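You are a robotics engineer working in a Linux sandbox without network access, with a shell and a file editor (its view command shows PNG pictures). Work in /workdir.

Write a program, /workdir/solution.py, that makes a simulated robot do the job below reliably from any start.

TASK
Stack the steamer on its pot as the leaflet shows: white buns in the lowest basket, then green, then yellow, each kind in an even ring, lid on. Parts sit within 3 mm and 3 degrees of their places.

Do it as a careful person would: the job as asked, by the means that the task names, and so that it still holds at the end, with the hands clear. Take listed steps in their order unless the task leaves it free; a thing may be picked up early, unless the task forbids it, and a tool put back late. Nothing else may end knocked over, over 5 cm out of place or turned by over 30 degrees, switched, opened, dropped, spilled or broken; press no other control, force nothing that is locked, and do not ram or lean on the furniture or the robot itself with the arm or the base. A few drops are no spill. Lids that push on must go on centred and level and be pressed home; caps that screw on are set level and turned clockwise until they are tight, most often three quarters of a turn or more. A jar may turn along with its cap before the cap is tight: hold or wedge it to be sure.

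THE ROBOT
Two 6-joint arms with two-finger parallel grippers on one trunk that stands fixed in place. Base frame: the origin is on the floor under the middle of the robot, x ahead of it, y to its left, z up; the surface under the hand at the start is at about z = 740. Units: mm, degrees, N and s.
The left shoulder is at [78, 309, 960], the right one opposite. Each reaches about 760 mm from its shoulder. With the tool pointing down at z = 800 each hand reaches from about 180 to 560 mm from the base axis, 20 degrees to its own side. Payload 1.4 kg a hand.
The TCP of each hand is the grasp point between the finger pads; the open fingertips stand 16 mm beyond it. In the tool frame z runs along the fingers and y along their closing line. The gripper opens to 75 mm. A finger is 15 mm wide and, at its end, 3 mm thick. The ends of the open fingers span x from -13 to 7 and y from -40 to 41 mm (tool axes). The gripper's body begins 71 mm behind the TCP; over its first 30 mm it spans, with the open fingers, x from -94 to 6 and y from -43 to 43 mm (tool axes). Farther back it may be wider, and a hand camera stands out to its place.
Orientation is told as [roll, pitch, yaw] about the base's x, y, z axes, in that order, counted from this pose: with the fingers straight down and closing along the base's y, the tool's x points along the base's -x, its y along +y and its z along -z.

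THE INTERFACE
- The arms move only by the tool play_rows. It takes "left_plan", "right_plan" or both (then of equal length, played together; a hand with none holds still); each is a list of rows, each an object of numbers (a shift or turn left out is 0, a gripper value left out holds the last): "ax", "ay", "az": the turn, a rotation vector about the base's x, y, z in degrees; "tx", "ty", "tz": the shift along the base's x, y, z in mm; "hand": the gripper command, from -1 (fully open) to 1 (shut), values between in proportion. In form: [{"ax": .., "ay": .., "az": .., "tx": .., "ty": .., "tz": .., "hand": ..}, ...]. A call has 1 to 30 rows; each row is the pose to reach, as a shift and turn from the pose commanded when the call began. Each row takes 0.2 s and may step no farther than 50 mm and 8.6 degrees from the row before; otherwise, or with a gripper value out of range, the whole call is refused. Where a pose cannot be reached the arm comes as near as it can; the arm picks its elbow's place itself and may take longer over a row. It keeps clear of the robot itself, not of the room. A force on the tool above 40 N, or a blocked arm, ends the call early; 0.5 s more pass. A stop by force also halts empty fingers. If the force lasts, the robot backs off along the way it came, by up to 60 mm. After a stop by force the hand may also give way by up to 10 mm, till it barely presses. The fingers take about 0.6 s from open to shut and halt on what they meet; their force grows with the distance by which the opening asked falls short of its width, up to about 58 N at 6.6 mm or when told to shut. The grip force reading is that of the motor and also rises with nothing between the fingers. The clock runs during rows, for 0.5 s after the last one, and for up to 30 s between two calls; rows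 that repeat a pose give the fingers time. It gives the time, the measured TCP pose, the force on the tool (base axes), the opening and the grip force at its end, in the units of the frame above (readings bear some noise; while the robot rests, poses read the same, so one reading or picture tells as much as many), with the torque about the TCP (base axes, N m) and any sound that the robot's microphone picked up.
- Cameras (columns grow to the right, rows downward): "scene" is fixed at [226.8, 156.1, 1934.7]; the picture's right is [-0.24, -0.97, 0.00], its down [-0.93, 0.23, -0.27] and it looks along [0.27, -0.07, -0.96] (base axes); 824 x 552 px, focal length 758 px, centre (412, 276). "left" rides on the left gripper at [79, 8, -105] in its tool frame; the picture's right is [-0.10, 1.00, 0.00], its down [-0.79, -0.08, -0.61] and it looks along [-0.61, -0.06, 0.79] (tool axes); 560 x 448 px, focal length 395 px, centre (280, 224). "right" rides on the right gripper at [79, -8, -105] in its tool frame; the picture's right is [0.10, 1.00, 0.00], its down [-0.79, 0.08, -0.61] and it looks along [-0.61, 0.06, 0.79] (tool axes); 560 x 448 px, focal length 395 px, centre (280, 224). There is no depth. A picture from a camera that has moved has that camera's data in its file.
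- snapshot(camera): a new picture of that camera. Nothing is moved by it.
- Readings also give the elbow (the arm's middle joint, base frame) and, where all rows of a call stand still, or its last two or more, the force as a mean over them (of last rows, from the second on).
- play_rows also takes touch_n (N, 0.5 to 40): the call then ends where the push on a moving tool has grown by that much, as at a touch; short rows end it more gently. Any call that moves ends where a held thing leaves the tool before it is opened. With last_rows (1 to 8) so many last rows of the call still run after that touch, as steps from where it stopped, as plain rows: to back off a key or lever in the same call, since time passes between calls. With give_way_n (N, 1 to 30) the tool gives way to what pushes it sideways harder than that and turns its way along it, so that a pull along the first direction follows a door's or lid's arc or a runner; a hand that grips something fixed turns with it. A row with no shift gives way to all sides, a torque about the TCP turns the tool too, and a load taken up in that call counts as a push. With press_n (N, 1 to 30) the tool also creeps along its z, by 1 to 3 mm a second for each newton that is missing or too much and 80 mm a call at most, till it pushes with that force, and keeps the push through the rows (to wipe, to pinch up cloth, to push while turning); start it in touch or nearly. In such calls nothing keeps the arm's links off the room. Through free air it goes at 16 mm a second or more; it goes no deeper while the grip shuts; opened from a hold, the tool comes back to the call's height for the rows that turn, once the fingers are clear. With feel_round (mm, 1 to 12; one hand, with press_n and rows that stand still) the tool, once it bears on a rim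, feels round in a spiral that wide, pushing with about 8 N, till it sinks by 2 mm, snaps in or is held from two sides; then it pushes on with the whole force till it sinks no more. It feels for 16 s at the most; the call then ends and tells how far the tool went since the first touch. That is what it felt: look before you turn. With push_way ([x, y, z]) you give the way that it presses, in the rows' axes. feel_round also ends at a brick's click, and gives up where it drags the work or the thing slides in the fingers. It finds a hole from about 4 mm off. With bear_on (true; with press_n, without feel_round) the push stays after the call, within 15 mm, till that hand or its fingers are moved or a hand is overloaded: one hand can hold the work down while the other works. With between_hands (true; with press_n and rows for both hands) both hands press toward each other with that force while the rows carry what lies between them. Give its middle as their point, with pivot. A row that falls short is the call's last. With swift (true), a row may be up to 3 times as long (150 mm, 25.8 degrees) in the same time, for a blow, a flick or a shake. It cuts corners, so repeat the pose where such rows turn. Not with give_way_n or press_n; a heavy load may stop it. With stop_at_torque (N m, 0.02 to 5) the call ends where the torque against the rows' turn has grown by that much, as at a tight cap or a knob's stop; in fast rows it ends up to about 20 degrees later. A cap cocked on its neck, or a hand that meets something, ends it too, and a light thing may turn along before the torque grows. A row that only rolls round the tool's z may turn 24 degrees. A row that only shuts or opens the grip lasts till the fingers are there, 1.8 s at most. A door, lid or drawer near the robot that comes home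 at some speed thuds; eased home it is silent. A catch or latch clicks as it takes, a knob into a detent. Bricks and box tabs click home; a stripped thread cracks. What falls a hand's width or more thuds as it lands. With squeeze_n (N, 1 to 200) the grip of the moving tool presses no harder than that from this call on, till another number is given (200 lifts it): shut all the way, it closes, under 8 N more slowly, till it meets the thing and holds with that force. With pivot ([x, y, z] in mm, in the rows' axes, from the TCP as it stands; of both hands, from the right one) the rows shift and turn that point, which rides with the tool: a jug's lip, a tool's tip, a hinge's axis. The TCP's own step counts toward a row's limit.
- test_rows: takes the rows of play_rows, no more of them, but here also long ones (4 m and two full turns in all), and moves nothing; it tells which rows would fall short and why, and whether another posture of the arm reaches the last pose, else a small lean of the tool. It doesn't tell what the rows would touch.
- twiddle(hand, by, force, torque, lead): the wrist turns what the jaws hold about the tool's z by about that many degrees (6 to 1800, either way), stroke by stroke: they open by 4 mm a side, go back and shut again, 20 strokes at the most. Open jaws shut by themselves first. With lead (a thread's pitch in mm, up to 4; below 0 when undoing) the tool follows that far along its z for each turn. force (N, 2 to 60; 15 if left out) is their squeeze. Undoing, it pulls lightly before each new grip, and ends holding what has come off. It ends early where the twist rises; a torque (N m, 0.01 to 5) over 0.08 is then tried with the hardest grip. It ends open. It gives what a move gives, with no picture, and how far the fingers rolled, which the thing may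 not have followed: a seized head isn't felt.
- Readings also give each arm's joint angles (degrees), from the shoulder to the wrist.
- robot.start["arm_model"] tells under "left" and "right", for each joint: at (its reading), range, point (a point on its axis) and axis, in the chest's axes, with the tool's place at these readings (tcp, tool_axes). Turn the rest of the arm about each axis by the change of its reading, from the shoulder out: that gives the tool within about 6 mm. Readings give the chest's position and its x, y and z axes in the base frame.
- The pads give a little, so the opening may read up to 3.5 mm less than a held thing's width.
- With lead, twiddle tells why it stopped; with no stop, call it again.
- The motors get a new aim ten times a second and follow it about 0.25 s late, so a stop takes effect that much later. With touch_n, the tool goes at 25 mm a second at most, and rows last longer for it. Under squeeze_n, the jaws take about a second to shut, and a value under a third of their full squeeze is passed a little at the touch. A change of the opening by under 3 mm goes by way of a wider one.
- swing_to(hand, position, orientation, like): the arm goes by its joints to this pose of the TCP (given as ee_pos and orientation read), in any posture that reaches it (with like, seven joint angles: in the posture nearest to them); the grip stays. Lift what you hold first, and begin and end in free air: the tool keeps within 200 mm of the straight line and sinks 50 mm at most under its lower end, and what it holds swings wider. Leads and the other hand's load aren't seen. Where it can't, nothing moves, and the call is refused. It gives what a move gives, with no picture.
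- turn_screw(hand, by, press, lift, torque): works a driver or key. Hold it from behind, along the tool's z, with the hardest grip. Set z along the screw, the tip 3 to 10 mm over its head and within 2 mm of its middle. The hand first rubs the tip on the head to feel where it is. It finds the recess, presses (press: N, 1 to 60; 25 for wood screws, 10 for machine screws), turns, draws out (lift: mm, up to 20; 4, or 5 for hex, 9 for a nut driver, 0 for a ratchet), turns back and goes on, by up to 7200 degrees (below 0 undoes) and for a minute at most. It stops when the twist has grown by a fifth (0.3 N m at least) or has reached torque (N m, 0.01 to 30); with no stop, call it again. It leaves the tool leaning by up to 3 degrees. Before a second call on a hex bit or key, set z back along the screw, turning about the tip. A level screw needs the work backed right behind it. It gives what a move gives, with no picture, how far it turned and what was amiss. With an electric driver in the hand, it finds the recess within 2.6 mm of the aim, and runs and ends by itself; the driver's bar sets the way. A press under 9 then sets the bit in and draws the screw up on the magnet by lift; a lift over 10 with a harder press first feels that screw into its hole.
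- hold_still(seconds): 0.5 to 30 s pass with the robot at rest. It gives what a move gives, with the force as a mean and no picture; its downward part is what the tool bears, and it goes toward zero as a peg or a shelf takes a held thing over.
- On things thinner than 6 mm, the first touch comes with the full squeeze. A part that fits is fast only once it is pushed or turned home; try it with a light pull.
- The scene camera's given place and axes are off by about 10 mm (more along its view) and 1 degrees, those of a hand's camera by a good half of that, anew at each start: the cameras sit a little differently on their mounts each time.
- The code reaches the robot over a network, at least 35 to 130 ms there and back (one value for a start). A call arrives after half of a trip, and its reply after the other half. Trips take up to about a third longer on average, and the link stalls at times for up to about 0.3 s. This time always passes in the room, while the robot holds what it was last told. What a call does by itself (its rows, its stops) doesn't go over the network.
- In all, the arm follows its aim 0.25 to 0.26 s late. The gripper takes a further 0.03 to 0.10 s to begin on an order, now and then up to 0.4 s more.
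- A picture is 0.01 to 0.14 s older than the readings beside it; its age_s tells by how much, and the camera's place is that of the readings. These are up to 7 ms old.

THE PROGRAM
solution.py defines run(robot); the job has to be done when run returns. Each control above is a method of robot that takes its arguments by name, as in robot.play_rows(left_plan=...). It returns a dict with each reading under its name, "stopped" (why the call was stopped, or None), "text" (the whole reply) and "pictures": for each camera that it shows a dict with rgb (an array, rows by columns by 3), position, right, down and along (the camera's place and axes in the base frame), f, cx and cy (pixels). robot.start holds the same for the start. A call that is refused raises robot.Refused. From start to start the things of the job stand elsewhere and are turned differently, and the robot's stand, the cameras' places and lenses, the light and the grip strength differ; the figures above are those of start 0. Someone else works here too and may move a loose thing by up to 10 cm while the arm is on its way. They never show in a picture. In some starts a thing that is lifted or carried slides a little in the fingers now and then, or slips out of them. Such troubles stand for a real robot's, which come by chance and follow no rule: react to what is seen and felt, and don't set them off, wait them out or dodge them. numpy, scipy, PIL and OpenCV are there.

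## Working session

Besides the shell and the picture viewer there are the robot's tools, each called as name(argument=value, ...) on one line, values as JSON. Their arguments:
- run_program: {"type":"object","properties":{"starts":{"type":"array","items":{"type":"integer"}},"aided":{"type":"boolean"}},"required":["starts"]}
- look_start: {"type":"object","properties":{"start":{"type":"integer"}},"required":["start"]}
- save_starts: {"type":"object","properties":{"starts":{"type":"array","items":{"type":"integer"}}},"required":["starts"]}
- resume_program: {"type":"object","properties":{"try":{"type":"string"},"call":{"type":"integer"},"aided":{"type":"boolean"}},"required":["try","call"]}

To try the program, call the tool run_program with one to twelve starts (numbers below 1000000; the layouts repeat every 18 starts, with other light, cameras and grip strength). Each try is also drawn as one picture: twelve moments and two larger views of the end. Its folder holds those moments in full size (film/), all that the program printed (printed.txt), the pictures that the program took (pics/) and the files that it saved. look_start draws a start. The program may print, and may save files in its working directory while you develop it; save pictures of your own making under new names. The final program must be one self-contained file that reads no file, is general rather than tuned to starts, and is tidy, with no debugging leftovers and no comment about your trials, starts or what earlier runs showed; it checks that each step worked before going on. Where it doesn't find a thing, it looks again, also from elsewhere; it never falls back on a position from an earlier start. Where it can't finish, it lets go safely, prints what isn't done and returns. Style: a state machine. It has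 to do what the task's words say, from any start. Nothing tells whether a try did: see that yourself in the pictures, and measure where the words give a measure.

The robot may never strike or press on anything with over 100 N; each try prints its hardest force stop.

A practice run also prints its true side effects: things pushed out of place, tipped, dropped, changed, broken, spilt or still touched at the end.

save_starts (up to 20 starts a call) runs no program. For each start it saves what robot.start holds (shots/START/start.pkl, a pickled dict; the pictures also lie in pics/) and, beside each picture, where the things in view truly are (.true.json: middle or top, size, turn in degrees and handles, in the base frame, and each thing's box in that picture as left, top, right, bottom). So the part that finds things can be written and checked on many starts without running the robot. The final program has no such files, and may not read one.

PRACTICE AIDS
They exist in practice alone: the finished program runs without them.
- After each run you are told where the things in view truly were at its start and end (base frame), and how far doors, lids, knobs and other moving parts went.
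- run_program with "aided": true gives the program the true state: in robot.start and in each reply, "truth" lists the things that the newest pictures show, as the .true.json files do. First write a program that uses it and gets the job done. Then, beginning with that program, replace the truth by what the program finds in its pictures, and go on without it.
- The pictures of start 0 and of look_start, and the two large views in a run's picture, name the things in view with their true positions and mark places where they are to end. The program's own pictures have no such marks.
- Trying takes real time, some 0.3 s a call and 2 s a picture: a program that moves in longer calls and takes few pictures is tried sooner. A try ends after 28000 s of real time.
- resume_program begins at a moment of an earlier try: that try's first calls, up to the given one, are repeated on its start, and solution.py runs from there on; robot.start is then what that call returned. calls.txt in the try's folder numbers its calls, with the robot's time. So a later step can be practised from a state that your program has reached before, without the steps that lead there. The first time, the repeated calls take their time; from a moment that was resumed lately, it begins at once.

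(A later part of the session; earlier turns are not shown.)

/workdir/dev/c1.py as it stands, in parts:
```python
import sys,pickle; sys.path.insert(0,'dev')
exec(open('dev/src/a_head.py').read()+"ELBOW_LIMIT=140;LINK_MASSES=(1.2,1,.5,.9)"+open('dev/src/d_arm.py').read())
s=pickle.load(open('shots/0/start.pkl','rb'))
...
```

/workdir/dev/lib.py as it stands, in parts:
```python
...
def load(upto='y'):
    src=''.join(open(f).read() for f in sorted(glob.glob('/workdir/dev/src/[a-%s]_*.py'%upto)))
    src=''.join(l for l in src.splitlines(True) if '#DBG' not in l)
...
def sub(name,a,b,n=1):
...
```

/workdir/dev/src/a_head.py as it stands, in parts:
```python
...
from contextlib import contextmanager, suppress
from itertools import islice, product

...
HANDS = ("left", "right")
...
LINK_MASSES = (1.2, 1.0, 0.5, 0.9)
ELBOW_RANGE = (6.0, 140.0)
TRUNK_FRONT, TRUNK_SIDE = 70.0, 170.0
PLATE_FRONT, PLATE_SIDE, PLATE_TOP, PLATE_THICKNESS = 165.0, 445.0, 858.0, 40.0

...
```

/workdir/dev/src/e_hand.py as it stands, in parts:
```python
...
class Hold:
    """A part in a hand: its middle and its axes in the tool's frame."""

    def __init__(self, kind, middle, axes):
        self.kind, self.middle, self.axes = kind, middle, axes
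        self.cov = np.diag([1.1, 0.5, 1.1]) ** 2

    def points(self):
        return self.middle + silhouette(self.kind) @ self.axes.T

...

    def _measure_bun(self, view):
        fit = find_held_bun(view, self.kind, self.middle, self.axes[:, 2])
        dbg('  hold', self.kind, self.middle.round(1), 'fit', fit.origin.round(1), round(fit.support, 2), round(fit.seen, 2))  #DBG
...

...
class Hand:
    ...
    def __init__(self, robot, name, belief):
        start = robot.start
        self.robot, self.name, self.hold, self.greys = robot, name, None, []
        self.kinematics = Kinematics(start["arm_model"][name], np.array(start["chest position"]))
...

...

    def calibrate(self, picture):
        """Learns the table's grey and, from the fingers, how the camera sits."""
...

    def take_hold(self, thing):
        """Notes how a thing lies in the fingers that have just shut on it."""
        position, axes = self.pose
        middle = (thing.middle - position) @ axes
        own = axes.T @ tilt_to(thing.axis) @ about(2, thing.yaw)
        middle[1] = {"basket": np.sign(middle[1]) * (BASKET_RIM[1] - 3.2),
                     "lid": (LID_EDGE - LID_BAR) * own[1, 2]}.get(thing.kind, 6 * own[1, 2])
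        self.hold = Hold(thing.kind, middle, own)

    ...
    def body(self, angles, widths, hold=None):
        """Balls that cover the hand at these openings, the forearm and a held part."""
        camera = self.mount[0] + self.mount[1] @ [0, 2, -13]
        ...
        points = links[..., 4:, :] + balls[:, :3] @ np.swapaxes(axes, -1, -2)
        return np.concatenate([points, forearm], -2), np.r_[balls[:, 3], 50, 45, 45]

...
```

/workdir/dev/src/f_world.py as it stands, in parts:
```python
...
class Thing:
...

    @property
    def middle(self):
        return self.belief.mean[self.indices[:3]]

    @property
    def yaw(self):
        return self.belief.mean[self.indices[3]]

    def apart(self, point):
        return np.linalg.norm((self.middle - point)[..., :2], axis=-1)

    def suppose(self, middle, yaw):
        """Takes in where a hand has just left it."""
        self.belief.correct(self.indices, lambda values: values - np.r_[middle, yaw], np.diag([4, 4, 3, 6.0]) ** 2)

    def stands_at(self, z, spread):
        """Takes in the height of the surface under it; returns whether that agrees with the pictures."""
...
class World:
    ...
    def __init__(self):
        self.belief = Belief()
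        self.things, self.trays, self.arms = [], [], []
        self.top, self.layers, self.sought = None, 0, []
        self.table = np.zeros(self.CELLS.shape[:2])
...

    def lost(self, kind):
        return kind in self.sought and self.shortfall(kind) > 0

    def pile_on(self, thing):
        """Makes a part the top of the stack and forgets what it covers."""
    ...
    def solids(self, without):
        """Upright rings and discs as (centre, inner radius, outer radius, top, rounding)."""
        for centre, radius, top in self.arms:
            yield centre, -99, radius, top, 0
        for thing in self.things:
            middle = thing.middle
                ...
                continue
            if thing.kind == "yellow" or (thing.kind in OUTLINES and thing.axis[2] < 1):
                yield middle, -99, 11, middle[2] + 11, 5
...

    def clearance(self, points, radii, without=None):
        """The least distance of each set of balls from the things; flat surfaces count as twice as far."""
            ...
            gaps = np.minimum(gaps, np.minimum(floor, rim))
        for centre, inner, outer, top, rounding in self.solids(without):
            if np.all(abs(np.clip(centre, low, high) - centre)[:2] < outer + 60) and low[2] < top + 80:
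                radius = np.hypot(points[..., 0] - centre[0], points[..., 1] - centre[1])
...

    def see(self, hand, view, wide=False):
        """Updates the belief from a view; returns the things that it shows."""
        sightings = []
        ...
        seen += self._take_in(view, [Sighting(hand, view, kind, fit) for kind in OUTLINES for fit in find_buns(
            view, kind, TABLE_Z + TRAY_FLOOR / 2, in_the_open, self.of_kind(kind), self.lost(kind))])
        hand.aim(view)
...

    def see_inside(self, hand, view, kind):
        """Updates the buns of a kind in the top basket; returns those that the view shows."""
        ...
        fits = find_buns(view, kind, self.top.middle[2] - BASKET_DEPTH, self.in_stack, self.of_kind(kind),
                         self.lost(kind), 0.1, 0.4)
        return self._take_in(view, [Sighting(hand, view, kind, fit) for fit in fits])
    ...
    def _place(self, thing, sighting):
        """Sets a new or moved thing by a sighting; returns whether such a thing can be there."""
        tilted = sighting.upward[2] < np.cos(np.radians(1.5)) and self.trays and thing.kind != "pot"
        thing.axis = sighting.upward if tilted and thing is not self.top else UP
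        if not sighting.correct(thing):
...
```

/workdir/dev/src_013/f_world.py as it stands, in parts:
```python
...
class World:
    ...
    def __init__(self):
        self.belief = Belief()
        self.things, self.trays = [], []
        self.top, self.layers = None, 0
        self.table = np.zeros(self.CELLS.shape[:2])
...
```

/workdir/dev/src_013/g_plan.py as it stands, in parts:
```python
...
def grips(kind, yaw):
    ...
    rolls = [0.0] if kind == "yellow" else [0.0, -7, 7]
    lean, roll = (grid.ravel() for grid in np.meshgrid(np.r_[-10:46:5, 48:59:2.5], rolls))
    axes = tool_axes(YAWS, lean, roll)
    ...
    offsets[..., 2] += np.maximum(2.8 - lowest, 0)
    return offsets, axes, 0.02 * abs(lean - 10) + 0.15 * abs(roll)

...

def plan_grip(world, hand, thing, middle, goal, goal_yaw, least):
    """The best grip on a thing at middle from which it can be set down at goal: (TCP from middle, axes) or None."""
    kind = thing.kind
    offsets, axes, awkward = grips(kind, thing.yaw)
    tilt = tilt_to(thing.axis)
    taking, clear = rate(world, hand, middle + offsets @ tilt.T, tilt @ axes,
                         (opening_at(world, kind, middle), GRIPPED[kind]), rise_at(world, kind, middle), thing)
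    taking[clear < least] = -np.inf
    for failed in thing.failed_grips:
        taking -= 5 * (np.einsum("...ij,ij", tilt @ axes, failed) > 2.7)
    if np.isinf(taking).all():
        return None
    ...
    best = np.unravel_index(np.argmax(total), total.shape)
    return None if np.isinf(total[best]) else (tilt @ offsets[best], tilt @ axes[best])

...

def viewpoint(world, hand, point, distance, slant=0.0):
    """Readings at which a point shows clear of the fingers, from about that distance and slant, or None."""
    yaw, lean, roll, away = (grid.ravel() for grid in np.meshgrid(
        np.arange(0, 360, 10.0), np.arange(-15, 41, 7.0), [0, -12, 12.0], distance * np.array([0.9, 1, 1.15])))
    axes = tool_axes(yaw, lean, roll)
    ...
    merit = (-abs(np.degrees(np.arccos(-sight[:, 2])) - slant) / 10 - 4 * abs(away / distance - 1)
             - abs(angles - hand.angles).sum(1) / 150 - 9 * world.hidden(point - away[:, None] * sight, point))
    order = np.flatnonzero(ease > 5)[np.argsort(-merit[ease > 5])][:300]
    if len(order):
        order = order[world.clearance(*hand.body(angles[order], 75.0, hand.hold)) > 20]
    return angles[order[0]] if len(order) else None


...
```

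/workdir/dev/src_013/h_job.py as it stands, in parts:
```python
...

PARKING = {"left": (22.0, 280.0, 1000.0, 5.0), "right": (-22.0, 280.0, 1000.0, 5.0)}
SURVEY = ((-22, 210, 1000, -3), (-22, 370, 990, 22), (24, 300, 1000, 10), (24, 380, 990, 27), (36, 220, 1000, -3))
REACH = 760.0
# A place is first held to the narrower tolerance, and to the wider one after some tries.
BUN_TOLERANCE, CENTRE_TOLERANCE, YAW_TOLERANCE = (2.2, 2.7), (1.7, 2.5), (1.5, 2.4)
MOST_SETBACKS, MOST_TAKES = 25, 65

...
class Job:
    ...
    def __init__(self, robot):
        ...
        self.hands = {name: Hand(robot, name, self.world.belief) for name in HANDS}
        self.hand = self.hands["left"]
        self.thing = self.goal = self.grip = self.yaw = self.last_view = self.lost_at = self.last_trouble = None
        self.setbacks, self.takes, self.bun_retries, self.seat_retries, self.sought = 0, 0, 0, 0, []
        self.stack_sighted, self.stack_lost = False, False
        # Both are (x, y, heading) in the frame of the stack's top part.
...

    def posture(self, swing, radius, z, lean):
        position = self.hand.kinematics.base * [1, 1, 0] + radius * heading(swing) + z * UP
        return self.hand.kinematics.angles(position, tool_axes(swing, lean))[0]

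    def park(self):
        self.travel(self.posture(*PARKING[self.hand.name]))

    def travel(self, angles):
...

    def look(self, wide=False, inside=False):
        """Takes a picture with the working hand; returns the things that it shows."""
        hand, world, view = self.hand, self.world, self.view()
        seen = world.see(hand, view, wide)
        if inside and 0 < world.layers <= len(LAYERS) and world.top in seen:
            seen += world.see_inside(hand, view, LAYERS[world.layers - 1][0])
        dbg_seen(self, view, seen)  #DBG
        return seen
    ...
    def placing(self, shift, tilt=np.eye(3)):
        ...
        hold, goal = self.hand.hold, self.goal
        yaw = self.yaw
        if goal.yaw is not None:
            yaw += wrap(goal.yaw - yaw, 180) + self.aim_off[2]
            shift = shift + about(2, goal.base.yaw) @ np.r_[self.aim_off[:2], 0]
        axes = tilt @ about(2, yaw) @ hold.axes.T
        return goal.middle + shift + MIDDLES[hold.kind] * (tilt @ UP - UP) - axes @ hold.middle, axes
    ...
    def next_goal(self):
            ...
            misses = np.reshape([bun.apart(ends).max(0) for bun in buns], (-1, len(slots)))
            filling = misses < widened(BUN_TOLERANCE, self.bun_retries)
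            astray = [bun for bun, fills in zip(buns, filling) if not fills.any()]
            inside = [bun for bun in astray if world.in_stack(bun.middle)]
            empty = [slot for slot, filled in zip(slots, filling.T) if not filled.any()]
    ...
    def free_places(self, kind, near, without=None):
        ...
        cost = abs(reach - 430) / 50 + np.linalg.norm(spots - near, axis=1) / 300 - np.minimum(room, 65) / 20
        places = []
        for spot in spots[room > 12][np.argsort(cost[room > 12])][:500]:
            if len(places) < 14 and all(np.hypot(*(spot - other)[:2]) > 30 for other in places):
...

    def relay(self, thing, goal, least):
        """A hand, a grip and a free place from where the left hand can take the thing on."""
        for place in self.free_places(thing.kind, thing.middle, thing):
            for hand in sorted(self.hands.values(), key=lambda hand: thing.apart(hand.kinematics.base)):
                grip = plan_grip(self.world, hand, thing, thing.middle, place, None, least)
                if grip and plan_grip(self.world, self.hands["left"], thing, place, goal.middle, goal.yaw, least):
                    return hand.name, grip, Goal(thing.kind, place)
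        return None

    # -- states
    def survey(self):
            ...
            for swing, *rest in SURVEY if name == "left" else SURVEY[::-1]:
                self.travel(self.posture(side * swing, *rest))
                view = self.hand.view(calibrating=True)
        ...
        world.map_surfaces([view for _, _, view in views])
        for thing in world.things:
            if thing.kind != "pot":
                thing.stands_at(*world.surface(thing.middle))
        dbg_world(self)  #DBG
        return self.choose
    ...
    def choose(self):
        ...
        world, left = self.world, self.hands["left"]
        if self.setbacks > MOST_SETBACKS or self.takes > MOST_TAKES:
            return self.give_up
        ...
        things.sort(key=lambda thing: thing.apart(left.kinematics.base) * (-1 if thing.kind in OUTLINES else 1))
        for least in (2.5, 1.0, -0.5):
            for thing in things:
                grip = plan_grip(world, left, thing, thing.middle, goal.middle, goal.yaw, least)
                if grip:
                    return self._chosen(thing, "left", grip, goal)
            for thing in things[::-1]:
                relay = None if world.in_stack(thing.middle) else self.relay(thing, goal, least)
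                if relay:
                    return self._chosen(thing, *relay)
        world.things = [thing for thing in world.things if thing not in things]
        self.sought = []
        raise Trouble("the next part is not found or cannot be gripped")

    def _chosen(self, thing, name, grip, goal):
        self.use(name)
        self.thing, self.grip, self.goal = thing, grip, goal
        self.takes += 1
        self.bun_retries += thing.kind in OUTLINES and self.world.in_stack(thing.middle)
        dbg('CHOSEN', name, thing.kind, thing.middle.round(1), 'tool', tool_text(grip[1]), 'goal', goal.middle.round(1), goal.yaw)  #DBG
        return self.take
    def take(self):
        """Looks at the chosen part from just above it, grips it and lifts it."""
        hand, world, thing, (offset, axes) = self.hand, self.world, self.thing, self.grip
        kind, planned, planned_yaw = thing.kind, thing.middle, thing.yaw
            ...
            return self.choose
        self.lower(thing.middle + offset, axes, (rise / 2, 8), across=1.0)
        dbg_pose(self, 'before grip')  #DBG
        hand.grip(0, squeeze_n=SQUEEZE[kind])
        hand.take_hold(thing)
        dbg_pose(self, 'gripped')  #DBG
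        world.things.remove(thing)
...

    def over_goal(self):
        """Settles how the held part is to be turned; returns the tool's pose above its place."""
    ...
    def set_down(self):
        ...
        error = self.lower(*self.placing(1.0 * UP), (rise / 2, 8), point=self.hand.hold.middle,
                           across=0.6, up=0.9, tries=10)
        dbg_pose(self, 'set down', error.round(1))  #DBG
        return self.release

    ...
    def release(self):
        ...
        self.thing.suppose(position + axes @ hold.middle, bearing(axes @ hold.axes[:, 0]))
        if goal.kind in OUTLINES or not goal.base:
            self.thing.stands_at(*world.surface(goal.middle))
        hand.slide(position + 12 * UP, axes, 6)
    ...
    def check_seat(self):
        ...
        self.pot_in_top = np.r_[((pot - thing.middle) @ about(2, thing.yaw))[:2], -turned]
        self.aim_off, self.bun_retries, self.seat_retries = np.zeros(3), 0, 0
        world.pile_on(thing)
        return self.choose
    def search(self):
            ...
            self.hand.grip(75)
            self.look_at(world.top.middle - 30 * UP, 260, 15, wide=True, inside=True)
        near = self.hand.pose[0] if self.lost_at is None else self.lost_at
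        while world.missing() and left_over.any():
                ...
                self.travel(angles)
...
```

```bash
cd /workdir; cat > /tmp/ed3.py <<'EOF'
import sys; sys.path.insert(0,'/workdir/dev')
from lib import sub
W='f_world.py'
sub(W,'''    def lost(self, kind):
        return kind in self.sought and self.shortfall(kind) > 0

''','')
sub(W,'''self.top, self.layers, self.sought = None, 0, []''','''self.top, self.layers = None, 0''')
sub(W,'''self.things, self.trays, self.arms = [], [], []''','''self.things, self.trays = [], []''')
sub(W,'''        for centre, radius, top in self.arms:
            yield centre, -99, radius, top, 0
''','')
sub(W,'''    def clearance(self, points, radii, without=None):''','''    def clearance(self, points, radii, arms, without=None):''')
sub(W,'''in self.solids(without):
            if np.all''','''in [*arms, *self.solids(without)]:
            if np.all''')
sub(W,'''    def see(self, hand, view, wide=False):
        """Updates the belief from a view; returns the things that it shows."""''','''    def see(self, hand, view, wide=False, lost=()):
        """Updates the belief from a view; returns the things that it shows. Buns of lost kinds may lie tipped."""''')
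sub(W,'''in_the_open, self.of_kind(kind), self.lost(kind))])''','''in_the_open, self.of_kind(kind), kind in lost)])''')
sub(W,'''    def see_inside(self, hand, view, kind):''','''    def see_inside(self, hand, view, kind, lost):''')
sub(W,'''                         self.lost(kind), 0.1, 0.4)''','''                         kind in lost, 0.1, 0.4)''')
sub(W,'''        tilted = sighting.upward[2] < np.cos(np.radians(1.5)) and self.trays and thing.kind != "pot"
''','''        least_tilt = 45.0 if thing.kind in OUTLINES else 1.5
        tilted = sighting.upward[2] < np.cos(np.radians(least_tilt)) and self.trays and thing.kind != "pot"
''')
sub(W,'''    def apart(self, point):''','''    @property
    def tipped(self):
        return self.kind in OUTLINES and self.axis[2] < 1

    def apart(self, point):''')
sub(W,'''(thing.kind in OUTLINES and thing.axis[2] < 1)''','''thing.tipped''')
H='e_hand.py'
sub(H,'''    """A part in a hand: its middle and its axes in the tool's frame."""

    def __init__(self, kind, middle, axes):
        self.kind, self.middle, self.axes = kind, middle, axes
''','''    """A part in a hand: its middle and the axes that are to be level when it is set down, in the tool's frame.

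    A tipped bun may not come quite upright with these; tip is its own axis among them.
    """

    def __init__(self, kind, middle, axes, tip, doubted):
        self.kind, self.middle, self.axes, self.tip, self.doubted = kind, middle, axes, tip, doubted
''')
sub(H,'''silhouette(self.kind) @ self.axes.T''','''silhouette(self.kind) @ (self.axes @ tilt_to(self.tip)).T''')
sub(H,'''find_held_bun(view, self.kind, self.middle, self.axes[:, 2])''','''find_held_bun(view, self.kind, self.middle, self.axes @ self.tip)''')
sub(H,'''    def take_hold(self, thing):
        """Notes how a thing lies in the fingers that have just shut on it."""''','''    def take_hold(self, thing, upright):
        """Notes how a thing lies in the fingers that have just shut on it, and what is to be upright of it."""''')
sub(H,'''tilt_to(thing.axis) @ about(2, thing.yaw)''','''tilt_to(upright) @ about(2, thing.yaw)''')
sub(H,'''Hold(thing.kind, middle, own)''','''Hold(thing.kind, middle, own, thing.axis @ axes @ own, thing.doubted or thing.tipped)''')
sub(H,'''        """Balls that cover the hand at these openings, the forearm and a held part."""''','''        """Balls that cover the hand at these openings, the forearm and a held part, with the robot's solids."""''')
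sub(H,'''np.r_[balls[:, 3], 50, 45, 45]''','''np.r_[balls[:, 3], 50, 45, 45], self.solids''')
sub(H,'''self.robot, self.name, self.hold, self.greys = robot, name, None, []''','''self.robot, self.name, self.hold, self.greys, self.solids = robot, name, None, [], []''')
sub(H,'''    def calibrate(self, picture):''','''    @property
    def parking(self):
        swing, *rest = PARKING
        return self.posture(np.sign(self.kinematics.base[1]) * swing, *rest)

    def posture(self, swing, radius, z, lean):
        position = self.kinematics.base * [1, 1, 0] + radius * heading(swing) + z * UP
        return self.kinematics.angles(position, tool_axes(swing, lean))[0]

    def make_room_for(self, other):
        """Notes the solids that stand for both arms' bases and for the other arm where it parks."""
        links = other.kinematics.chain(other.parking)[0]
        self.solids = [(hand.kinematics.base, -99, 75, 1030, 0) for hand in (self, other)]
        self.solids += [(links[index], -99, radius, 1400, 0) for index, radius in ((1, 65), (2, 70), (4, 95))]

    def calibrate(self, picture):''')
sub('a_head.py','''ELBOW_RANGE = (6.0, 140.0)
''','''ELBOW_RANGE = (6.0, 140.0)
PARKING = (36.0, 220.0, 1000.0, -3.0)
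''')
G='g_plan.py'
sub(G,'''np.r_[-10:46:5, 48:59:2.5]''','''np.r_[-35, -30, -23, -16, -10:46:5, 48:59:2.5]''')
sub(G,'''0.02 * abs(lean - 10) + 0.15 * abs(roll)''','''0.02 * abs(lean - 10) + 0.1 * np.maximum(-10 - lean, 0)''')
sub(G,'''def plan_grip(world, hand, thing, middle, goal, goal_yaw, least):
    """The best grip on a thing at middle from which it can be set down at goal: (TCP from middle, axes) or None."""
    kind = thing.kind
    offsets, axes, awkward = grips(kind, thing.yaw)
    tilt = tilt_to(thing.axis)
''','''def plan_grip(world, hand, thing, middle, goal, goal_yaw, least, upright):
    """The best grip on a thing at middle with which it can be set down at goal, a given line of it being upright.

    It is the TCP from the middle, the tool's axes and that line, or None.
    """
    kind = thing.kind
    offsets, axes, awkward = grips(kind, thing.yaw)
    tilt = tilt_to(upright)
''')
sub(G,'''    for failed in thing.failed_grips:
        taking -= 5 * (np.einsum("...ij,ij", tilt @ axes, failed) > 2.7)
''','''    failures = sum(np.einsum("...ij,ij", tilt @ axes, failed) > 2.7 for failed in thing.failed_grips)
    taking -= np.where(failures > 1, np.inf, 5 * failures)
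    if kind in OUTLINES:
        askew = abs((tilt @ axes)[..., 1] @ thing.axis)
        taking -= np.where((askew > 0.2) & (upright[2] < 1), np.inf, 9 * askew)
''')
sub(G,'''(tilt @ offsets[best], tilt @ axes[best])''','''(tilt @ offsets[best], tilt @ axes[best], upright)''')
sub(G,'''def viewpoint(world, hand, point, distance, slant=0.0):
    """Readings at which a point shows clear of the fingers, from about that distance and slant, or None."""''','''def viewpoint(world, hand, point, distance, slant, way=np.zeros(3)):
    """Readings at which a point shows clear of the fingers, from about that distance, slant and way, or None."""''')
sub(G,'''np.arange(-15, 41, 7.0)''','''np.arange(-22, 41, 7.0)''')
sub(G,'''- 9 * world.hidden(point - away[:, None] * sight, point))''','''- 9 * world.hidden(point - away[:, None] * sight, point)
             + 3 * sight @ way)''')
sub(G,'''    if len(order):
        order = order[world.clearance(*hand.body(angles[order], 75.0, hand.hold)) > 20]
''','''    if len(order):
        body = hand.body(angles[order], 75.0, hand.hold)
        order = order[(world.clearance(*body) > 20) & ~world.by_leaflet(body[0]).any(1)]
''')
sub(G,'''np.argsort(-merit[ease > 5])][:300]''','''np.argsort(-merit[ease > 5])][:500]''')
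J='h_job.py'
sub(J,'''PARKING = {"left": (22.0, 280.0, 1000.0, 5.0), "right": (-22.0, 280.0, 1000.0, 5.0)}
''','')
sub(J,'''(24, 380, 990, 27), (36, 220, 1000, -3))''','''(24, 380, 990, 27), PARKING)''')
sub(J,'''(2.2, 2.7), (1.7, 2.5), (1.5, 2.4)
MOST_SETBACKS, MOST_TAKES = 25, 65''','''(2.15, 2.6), (1.7, 2.5), (1.5, 2.4)
MOST_SETBACKS, MOST_DEAD_ENDS, MOST_TAKES = 25, 4, 65''')
sub(J,'''        self.hand = self.hands["left"]
        self.thing''','''        for name, other in (HANDS, HANDS[::-1]):
            self.hands[name].make_room_for(self.hands[other])
        self.hand = self.hands["left"]
        self.thing''')
sub(J,'''        self.setbacks, self.takes, self.bun_retries, self.seat_retries, self.sought = 0, 0, 0, 0, []
''','''        self.setbacks, self.dead_ends, self.takes, self.seat_retries = 0, 0, 0, 0
        self.sought, self.replaced = [], []
''')
sub(J,'''    def posture(self, swing, radius, z, lean):
        position = self.hand.kinematics.base * [1, 1, 0] + radius * heading(swing) + z * UP
        return self.hand.kinematics.angles(position, tool_axes(swing, lean))[0]

    def park(self):
        self.travel(self.posture(*PARKING[self.hand.name]))
''','''    def park(self):
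        self.travel(self.hand.parking)
''')
sub(J,'''self.travel(self.posture(side * swing, *rest))''','''self.travel(self.hand.posture(side * swing, *rest))''')
sub(J,'''    def look(self, wide=False, inside=False):''','''    def look(self, wide=False, inside=False, lost=()):''')
sub(J,'''        seen = world.see(hand, view, wide)
''','''        seen = world.see(hand, view, wide, lost)
''')
sub(J,'''LAYERS[world.layers - 1][0])
        dbg_seen''','''LAYERS[world.layers - 1][0], lost)
        dbg_seen''')
sub(J,'''        yaw = self.yaw
        if goal.yaw is not None:
            yaw += wrap(goal.yaw - yaw, 180) + self.aim_off[2]
            shift = shift + about(2, goal.base.yaw) @ np.r_[self.aim_off[:2], 0]
''','''        yaw = self.yaw if goal.yaw is None else self.yaw + wrap(goal.yaw - self.yaw, 180) + self.aim_off[2]
        shift = shift + (height_of_middle(hold.kind, hold.tip) - MIDDLES[hold.kind]) * UP
        if goal.base:
            shift = shift + about(2, goal.base.yaw) @ np.r_[self.aim_off[:2], 0]
''')
sub(J,'''            filling = misses < widened(BUN_TOLERANCE, self.bun_retries)
            astray = [bun for bun, fills in zip(buns, filling) if not fills.any()]
''','''            retries = [sum(np.linalg.norm(slot.offset - offset) < 9 for offset in self.replaced) for slot in slots]
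            filling = misses < widened(BUN_TOLERANCE, retries)
            filling[[bun.doubted or bun.tipped for bun in buns]] = False
            astray = [bun for bun, fills in zip(buns, filling) if not fills.any()]
''')
sub(J,'''        places = []
        for spot in spots[room > 12][np.argsort(cost[room > 12])][:500]:''','''        places, free = [], (room > 12) & ~world.by_leaflet(spots + [radius + 20, 0, 0])
        for spot in spots[free][np.argsort(cost[free])][:500]:''')
sub(J,'''    def relay(self, thing, goal, least):
        """A hand, a grip and a free place from where the left hand can take the thing on."""
        for place in self.free_places(thing.kind, thing.middle, thing):
            for hand in sorted(self.hands.values(), key=lambda hand: thing.apart(hand.kinematics.base)):
                grip = plan_grip(self.world, hand, thing, thing.middle, place, None, least)
                if grip and plan_grip(self.world, self.hands["left"], thing, place, goal.middle, goal.yaw, least):
                    return hand.name, grip, Goal(thing.kind, place)
        return None
''','''    def nearest_hands(self, thing):
        return sorted(self.hands.values(), key=lambda hand: thing.apart(hand.kinematics.base))

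    def direct(self, thing, goal, least):
        """The left hand, a grip with which it can bring a thing to its goal, and that goal."""
        grip = plan_grip(self.world, self.hands["left"], thing, thing.middle, goal.middle, goal.yaw, least, thing.axis)
        return grip and ("left", grip, goal)

    def relay(self, thing, goal, least):
        """A hand, a grip and a free place from where the left hand can take the thing on."""
        for place, hand in product(self.free_places(thing.kind, thing.middle, thing), self.nearest_hands(thing)):
            grip = plan_grip(self.world, hand, thing, thing.middle, place, None, least, thing.axis)
            if grip and plan_grip(self.world, self.hands["left"], thing, place, goal.middle, goal.yaw, least, UP):
                return hand.name, grip, Goal(thing.kind, place)
        return None

    def righting(self, thing, least):
        """A hand, a grip and a free place to set a bun down at, turned as far toward upright as the hand can."""
        places = self.free_places(thing.kind, thing.middle, thing)[:3]
        for amount, place, hand in product((90, 82, 74, 66, 0) if thing.tipped else (0,), places,
                                           self.nearest_hands(thing)):
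            upright = turn(amount * unit(np.cross(UP, thing.axis) + 1e-9)) @ UP
            grip = plan_grip(self.world, hand, thing, thing.middle, place, None, least, upright)
            if grip:
                return hand.name, grip, Goal(thing.kind, place)
        return None
''')
sub(J,'''        for thing in world.things:
            if thing.kind != "pot":
''','''        for thing in world.things:
            thing.doubted = thing.kind in OUTLINES and thing.sightings < 2
            if thing.kind != "pot":
''')
sub(J,'''        if self.setbacks > MOST_SETBACKS or self.takes > MOST_TAKES:''','''        if self.setbacks > MOST_SETBACKS or self.dead_ends > MOST_DEAD_ENDS or self.takes > MOST_TAKES:''')
sub(J,'''        for least in (2.5, 1.0, -0.5):
            for thing in things:
                grip = plan_grip(world, left, thing, thing.middle, goal.middle, goal.yaw, least)
                if grip:
                    return self._chosen(thing, "left", grip, goal)
            for thing in things[::-1]:
                relay = None if world.in_stack(thing.middle) else self.relay(thing, goal, least)
                if relay:
                    return self._chosen(thing, *relay)
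        world.things = [thing for thing in world.things if thing not in things]
        self.sought = []
        raise Trouble("the next part is not found or cannot be gripped")

    def _chosen(self, thing, name, grip, goal):
        self.use(name)
        self.thing, self.grip, self.goal = thing, grip, goal
        self.takes += 1
        self.bun_retries += thing.kind in OUTLINES and self.world.in_stack(thing.middle)
''','''        for self.thing in things:
            if self.thing.doubted and not world.in_stack(self.thing.middle):
                return self.examine
        sound = [thing for thing in things if not (thing.doubted or thing.tipped)]
        for least in (2.5, 1.0, -0.5):
            options = chain(((thing, self.direct(thing, goal, least)) for thing in sound),
                            ((thing, self.relay(thing, goal, least)) for thing in sound[::-1]
                             if least < 0 or not world.in_stack(thing.middle)),
                            ((thing, self.righting(thing, least)) for thing in things if thing not in sound))
            for thing, plan in options:
                if plan:
                    return self._chosen(thing, *plan)
        world.things = [thing for thing in world.things if thing not in things]
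        self.sought, self.dead_ends = [], self.dead_ends + 1
        raise Trouble("the next part is not found or cannot be gripped")

    def _chosen(self, thing, name, grip, goal):
        self.use(name)
        if goal.kind in OUTLINES and goal.base and thing.apart(goal.middle) < 5:
            # The arm errs in part as it did the last time at that place.
            again = self.goal.base and np.linalg.norm(goal.offset - self.goal.offset) < 9
            miss = (thing.middle - goal.middle) @ about(2, goal.base.yaw) * [1, 1, 0]
            self.aim_off = np.clip(self.aim_off - 0.4 * miss, -1.5, 1.5) if again else np.zeros(3)
            self.replaced.append(goal.offset)
        elif goal.kind in OUTLINES or goal.kind != (self.goal and self.goal.kind):
            self.aim_off = np.zeros(3)
        self.thing, self.grip, self.goal = thing, grip, goal
        self.takes += 1
''')
sub('a_head.py','import islice, product','import chain, islice, product')
sub(J,'''self.thing, (offset, axes) = self.hand, self.world, self.thing, self.grip''' if False else '''hand, world, thing, (offset, axes) = self.hand''','''hand, world, thing, (offset, axes, upright) = self.hand''')
sub(J,'''        self.lower(thing.middle + offset, axes, (rise / 2, 8), across=1.0)
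        dbg_pose(self, 'before grip')  #DBG
        hand.grip(0, squeeze_n=SQUEEZE[kind])
        hand.take_hold(thing)
''','''        error = self.lower(thing.middle + offset, axes, (rise / 2, 8), across=1.0)
        dbg_pose(self, 'before grip', error.round(1))  #DBG
        if abs(error).max() > 3.2:
            raise Trouble("the hand does not get to the part")
        hand.grip(0, squeeze_n=SQUEEZE[kind])
        hand.take_hold(thing, upright)
''')
sub(J,'''    def over_goal(self):''','''    def examine(self):
        """Looks at a doubted bun from two sides, to tell whether it is there and how it lies."""
        thing, views = self.thing, []
        self.use("left" if thing.apart(self.hands["left"].kinematics.base) < 560 else self.nearest_hands(thing)[0].name)
        self.hand.grip(75)
        outward = bearing(thing.middle - self.hand.kinematics.base)
        for side in (-60, 60, 0):
            angles = viewpoint(self.world, self.hand, thing.middle, 210, 45, heading(outward + side))
            if angles is not None and len(views) < 2:
                self.travel(angles)
                if thing in self.look(lost=[thing.kind]):
                    views.append(self.last_view)
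        if not views:
            self.world.things.remove(thing)
            raise Trouble("a bun was not where it had been seen")
        thing.axis, thing.doubted = bun_axis(views, thing.kind, thing.middle), False
        thing.stands_at(*self.world.surface(thing.middle))
        return self.choose

    def over_goal(self):''')
sub(J,'''                           across=0.6, up=0.9, tries=10)
        dbg_pose(self, 'set down', error.round(1))  #DBG
''','''                           across=0.6, up=0.9, tries=10, rests=1)
        dbg_pose(self, 'set down', error.round(1))  #DBG
        if error[2] > 4:
            self.hand.slide(*self.placing(rise * UP))
            raise Trouble("the part does not get down to its place")
''')
sub(J,'''        if goal.kind in OUTLINES or not goal.base:
            self.thing.stands_at''','''        self.thing.doubted = hold.doubted
        if goal.kind in OUTLINES or not goal.base:
            self.thing.stands_at''')
sub(J,'''        self.aim_off, self.bun_retries, self.seat_retries = np.zeros(3), 0, 0
''','''        self.replaced, self.seat_retries = [], 0
''')
sub(J,'''            self.look_at(world.top.middle - 30 * UP, 260, 15, wide=True, inside=True)
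''','''            self.look_at(world.top.middle - 30 * UP, 260, 15, wide=True, inside=True, lost=world.missing())
''')
sub(J,'''self.look(wide=any(kind in RIMS for kind in world.missing()))''','''self.look(wide=any(kind in RIMS for kind in world.missing()), lost=world.missing())''')
EOF
python3 /tmp/ed3.py && python3 dev/build.py
```

```text
2242 lines
```

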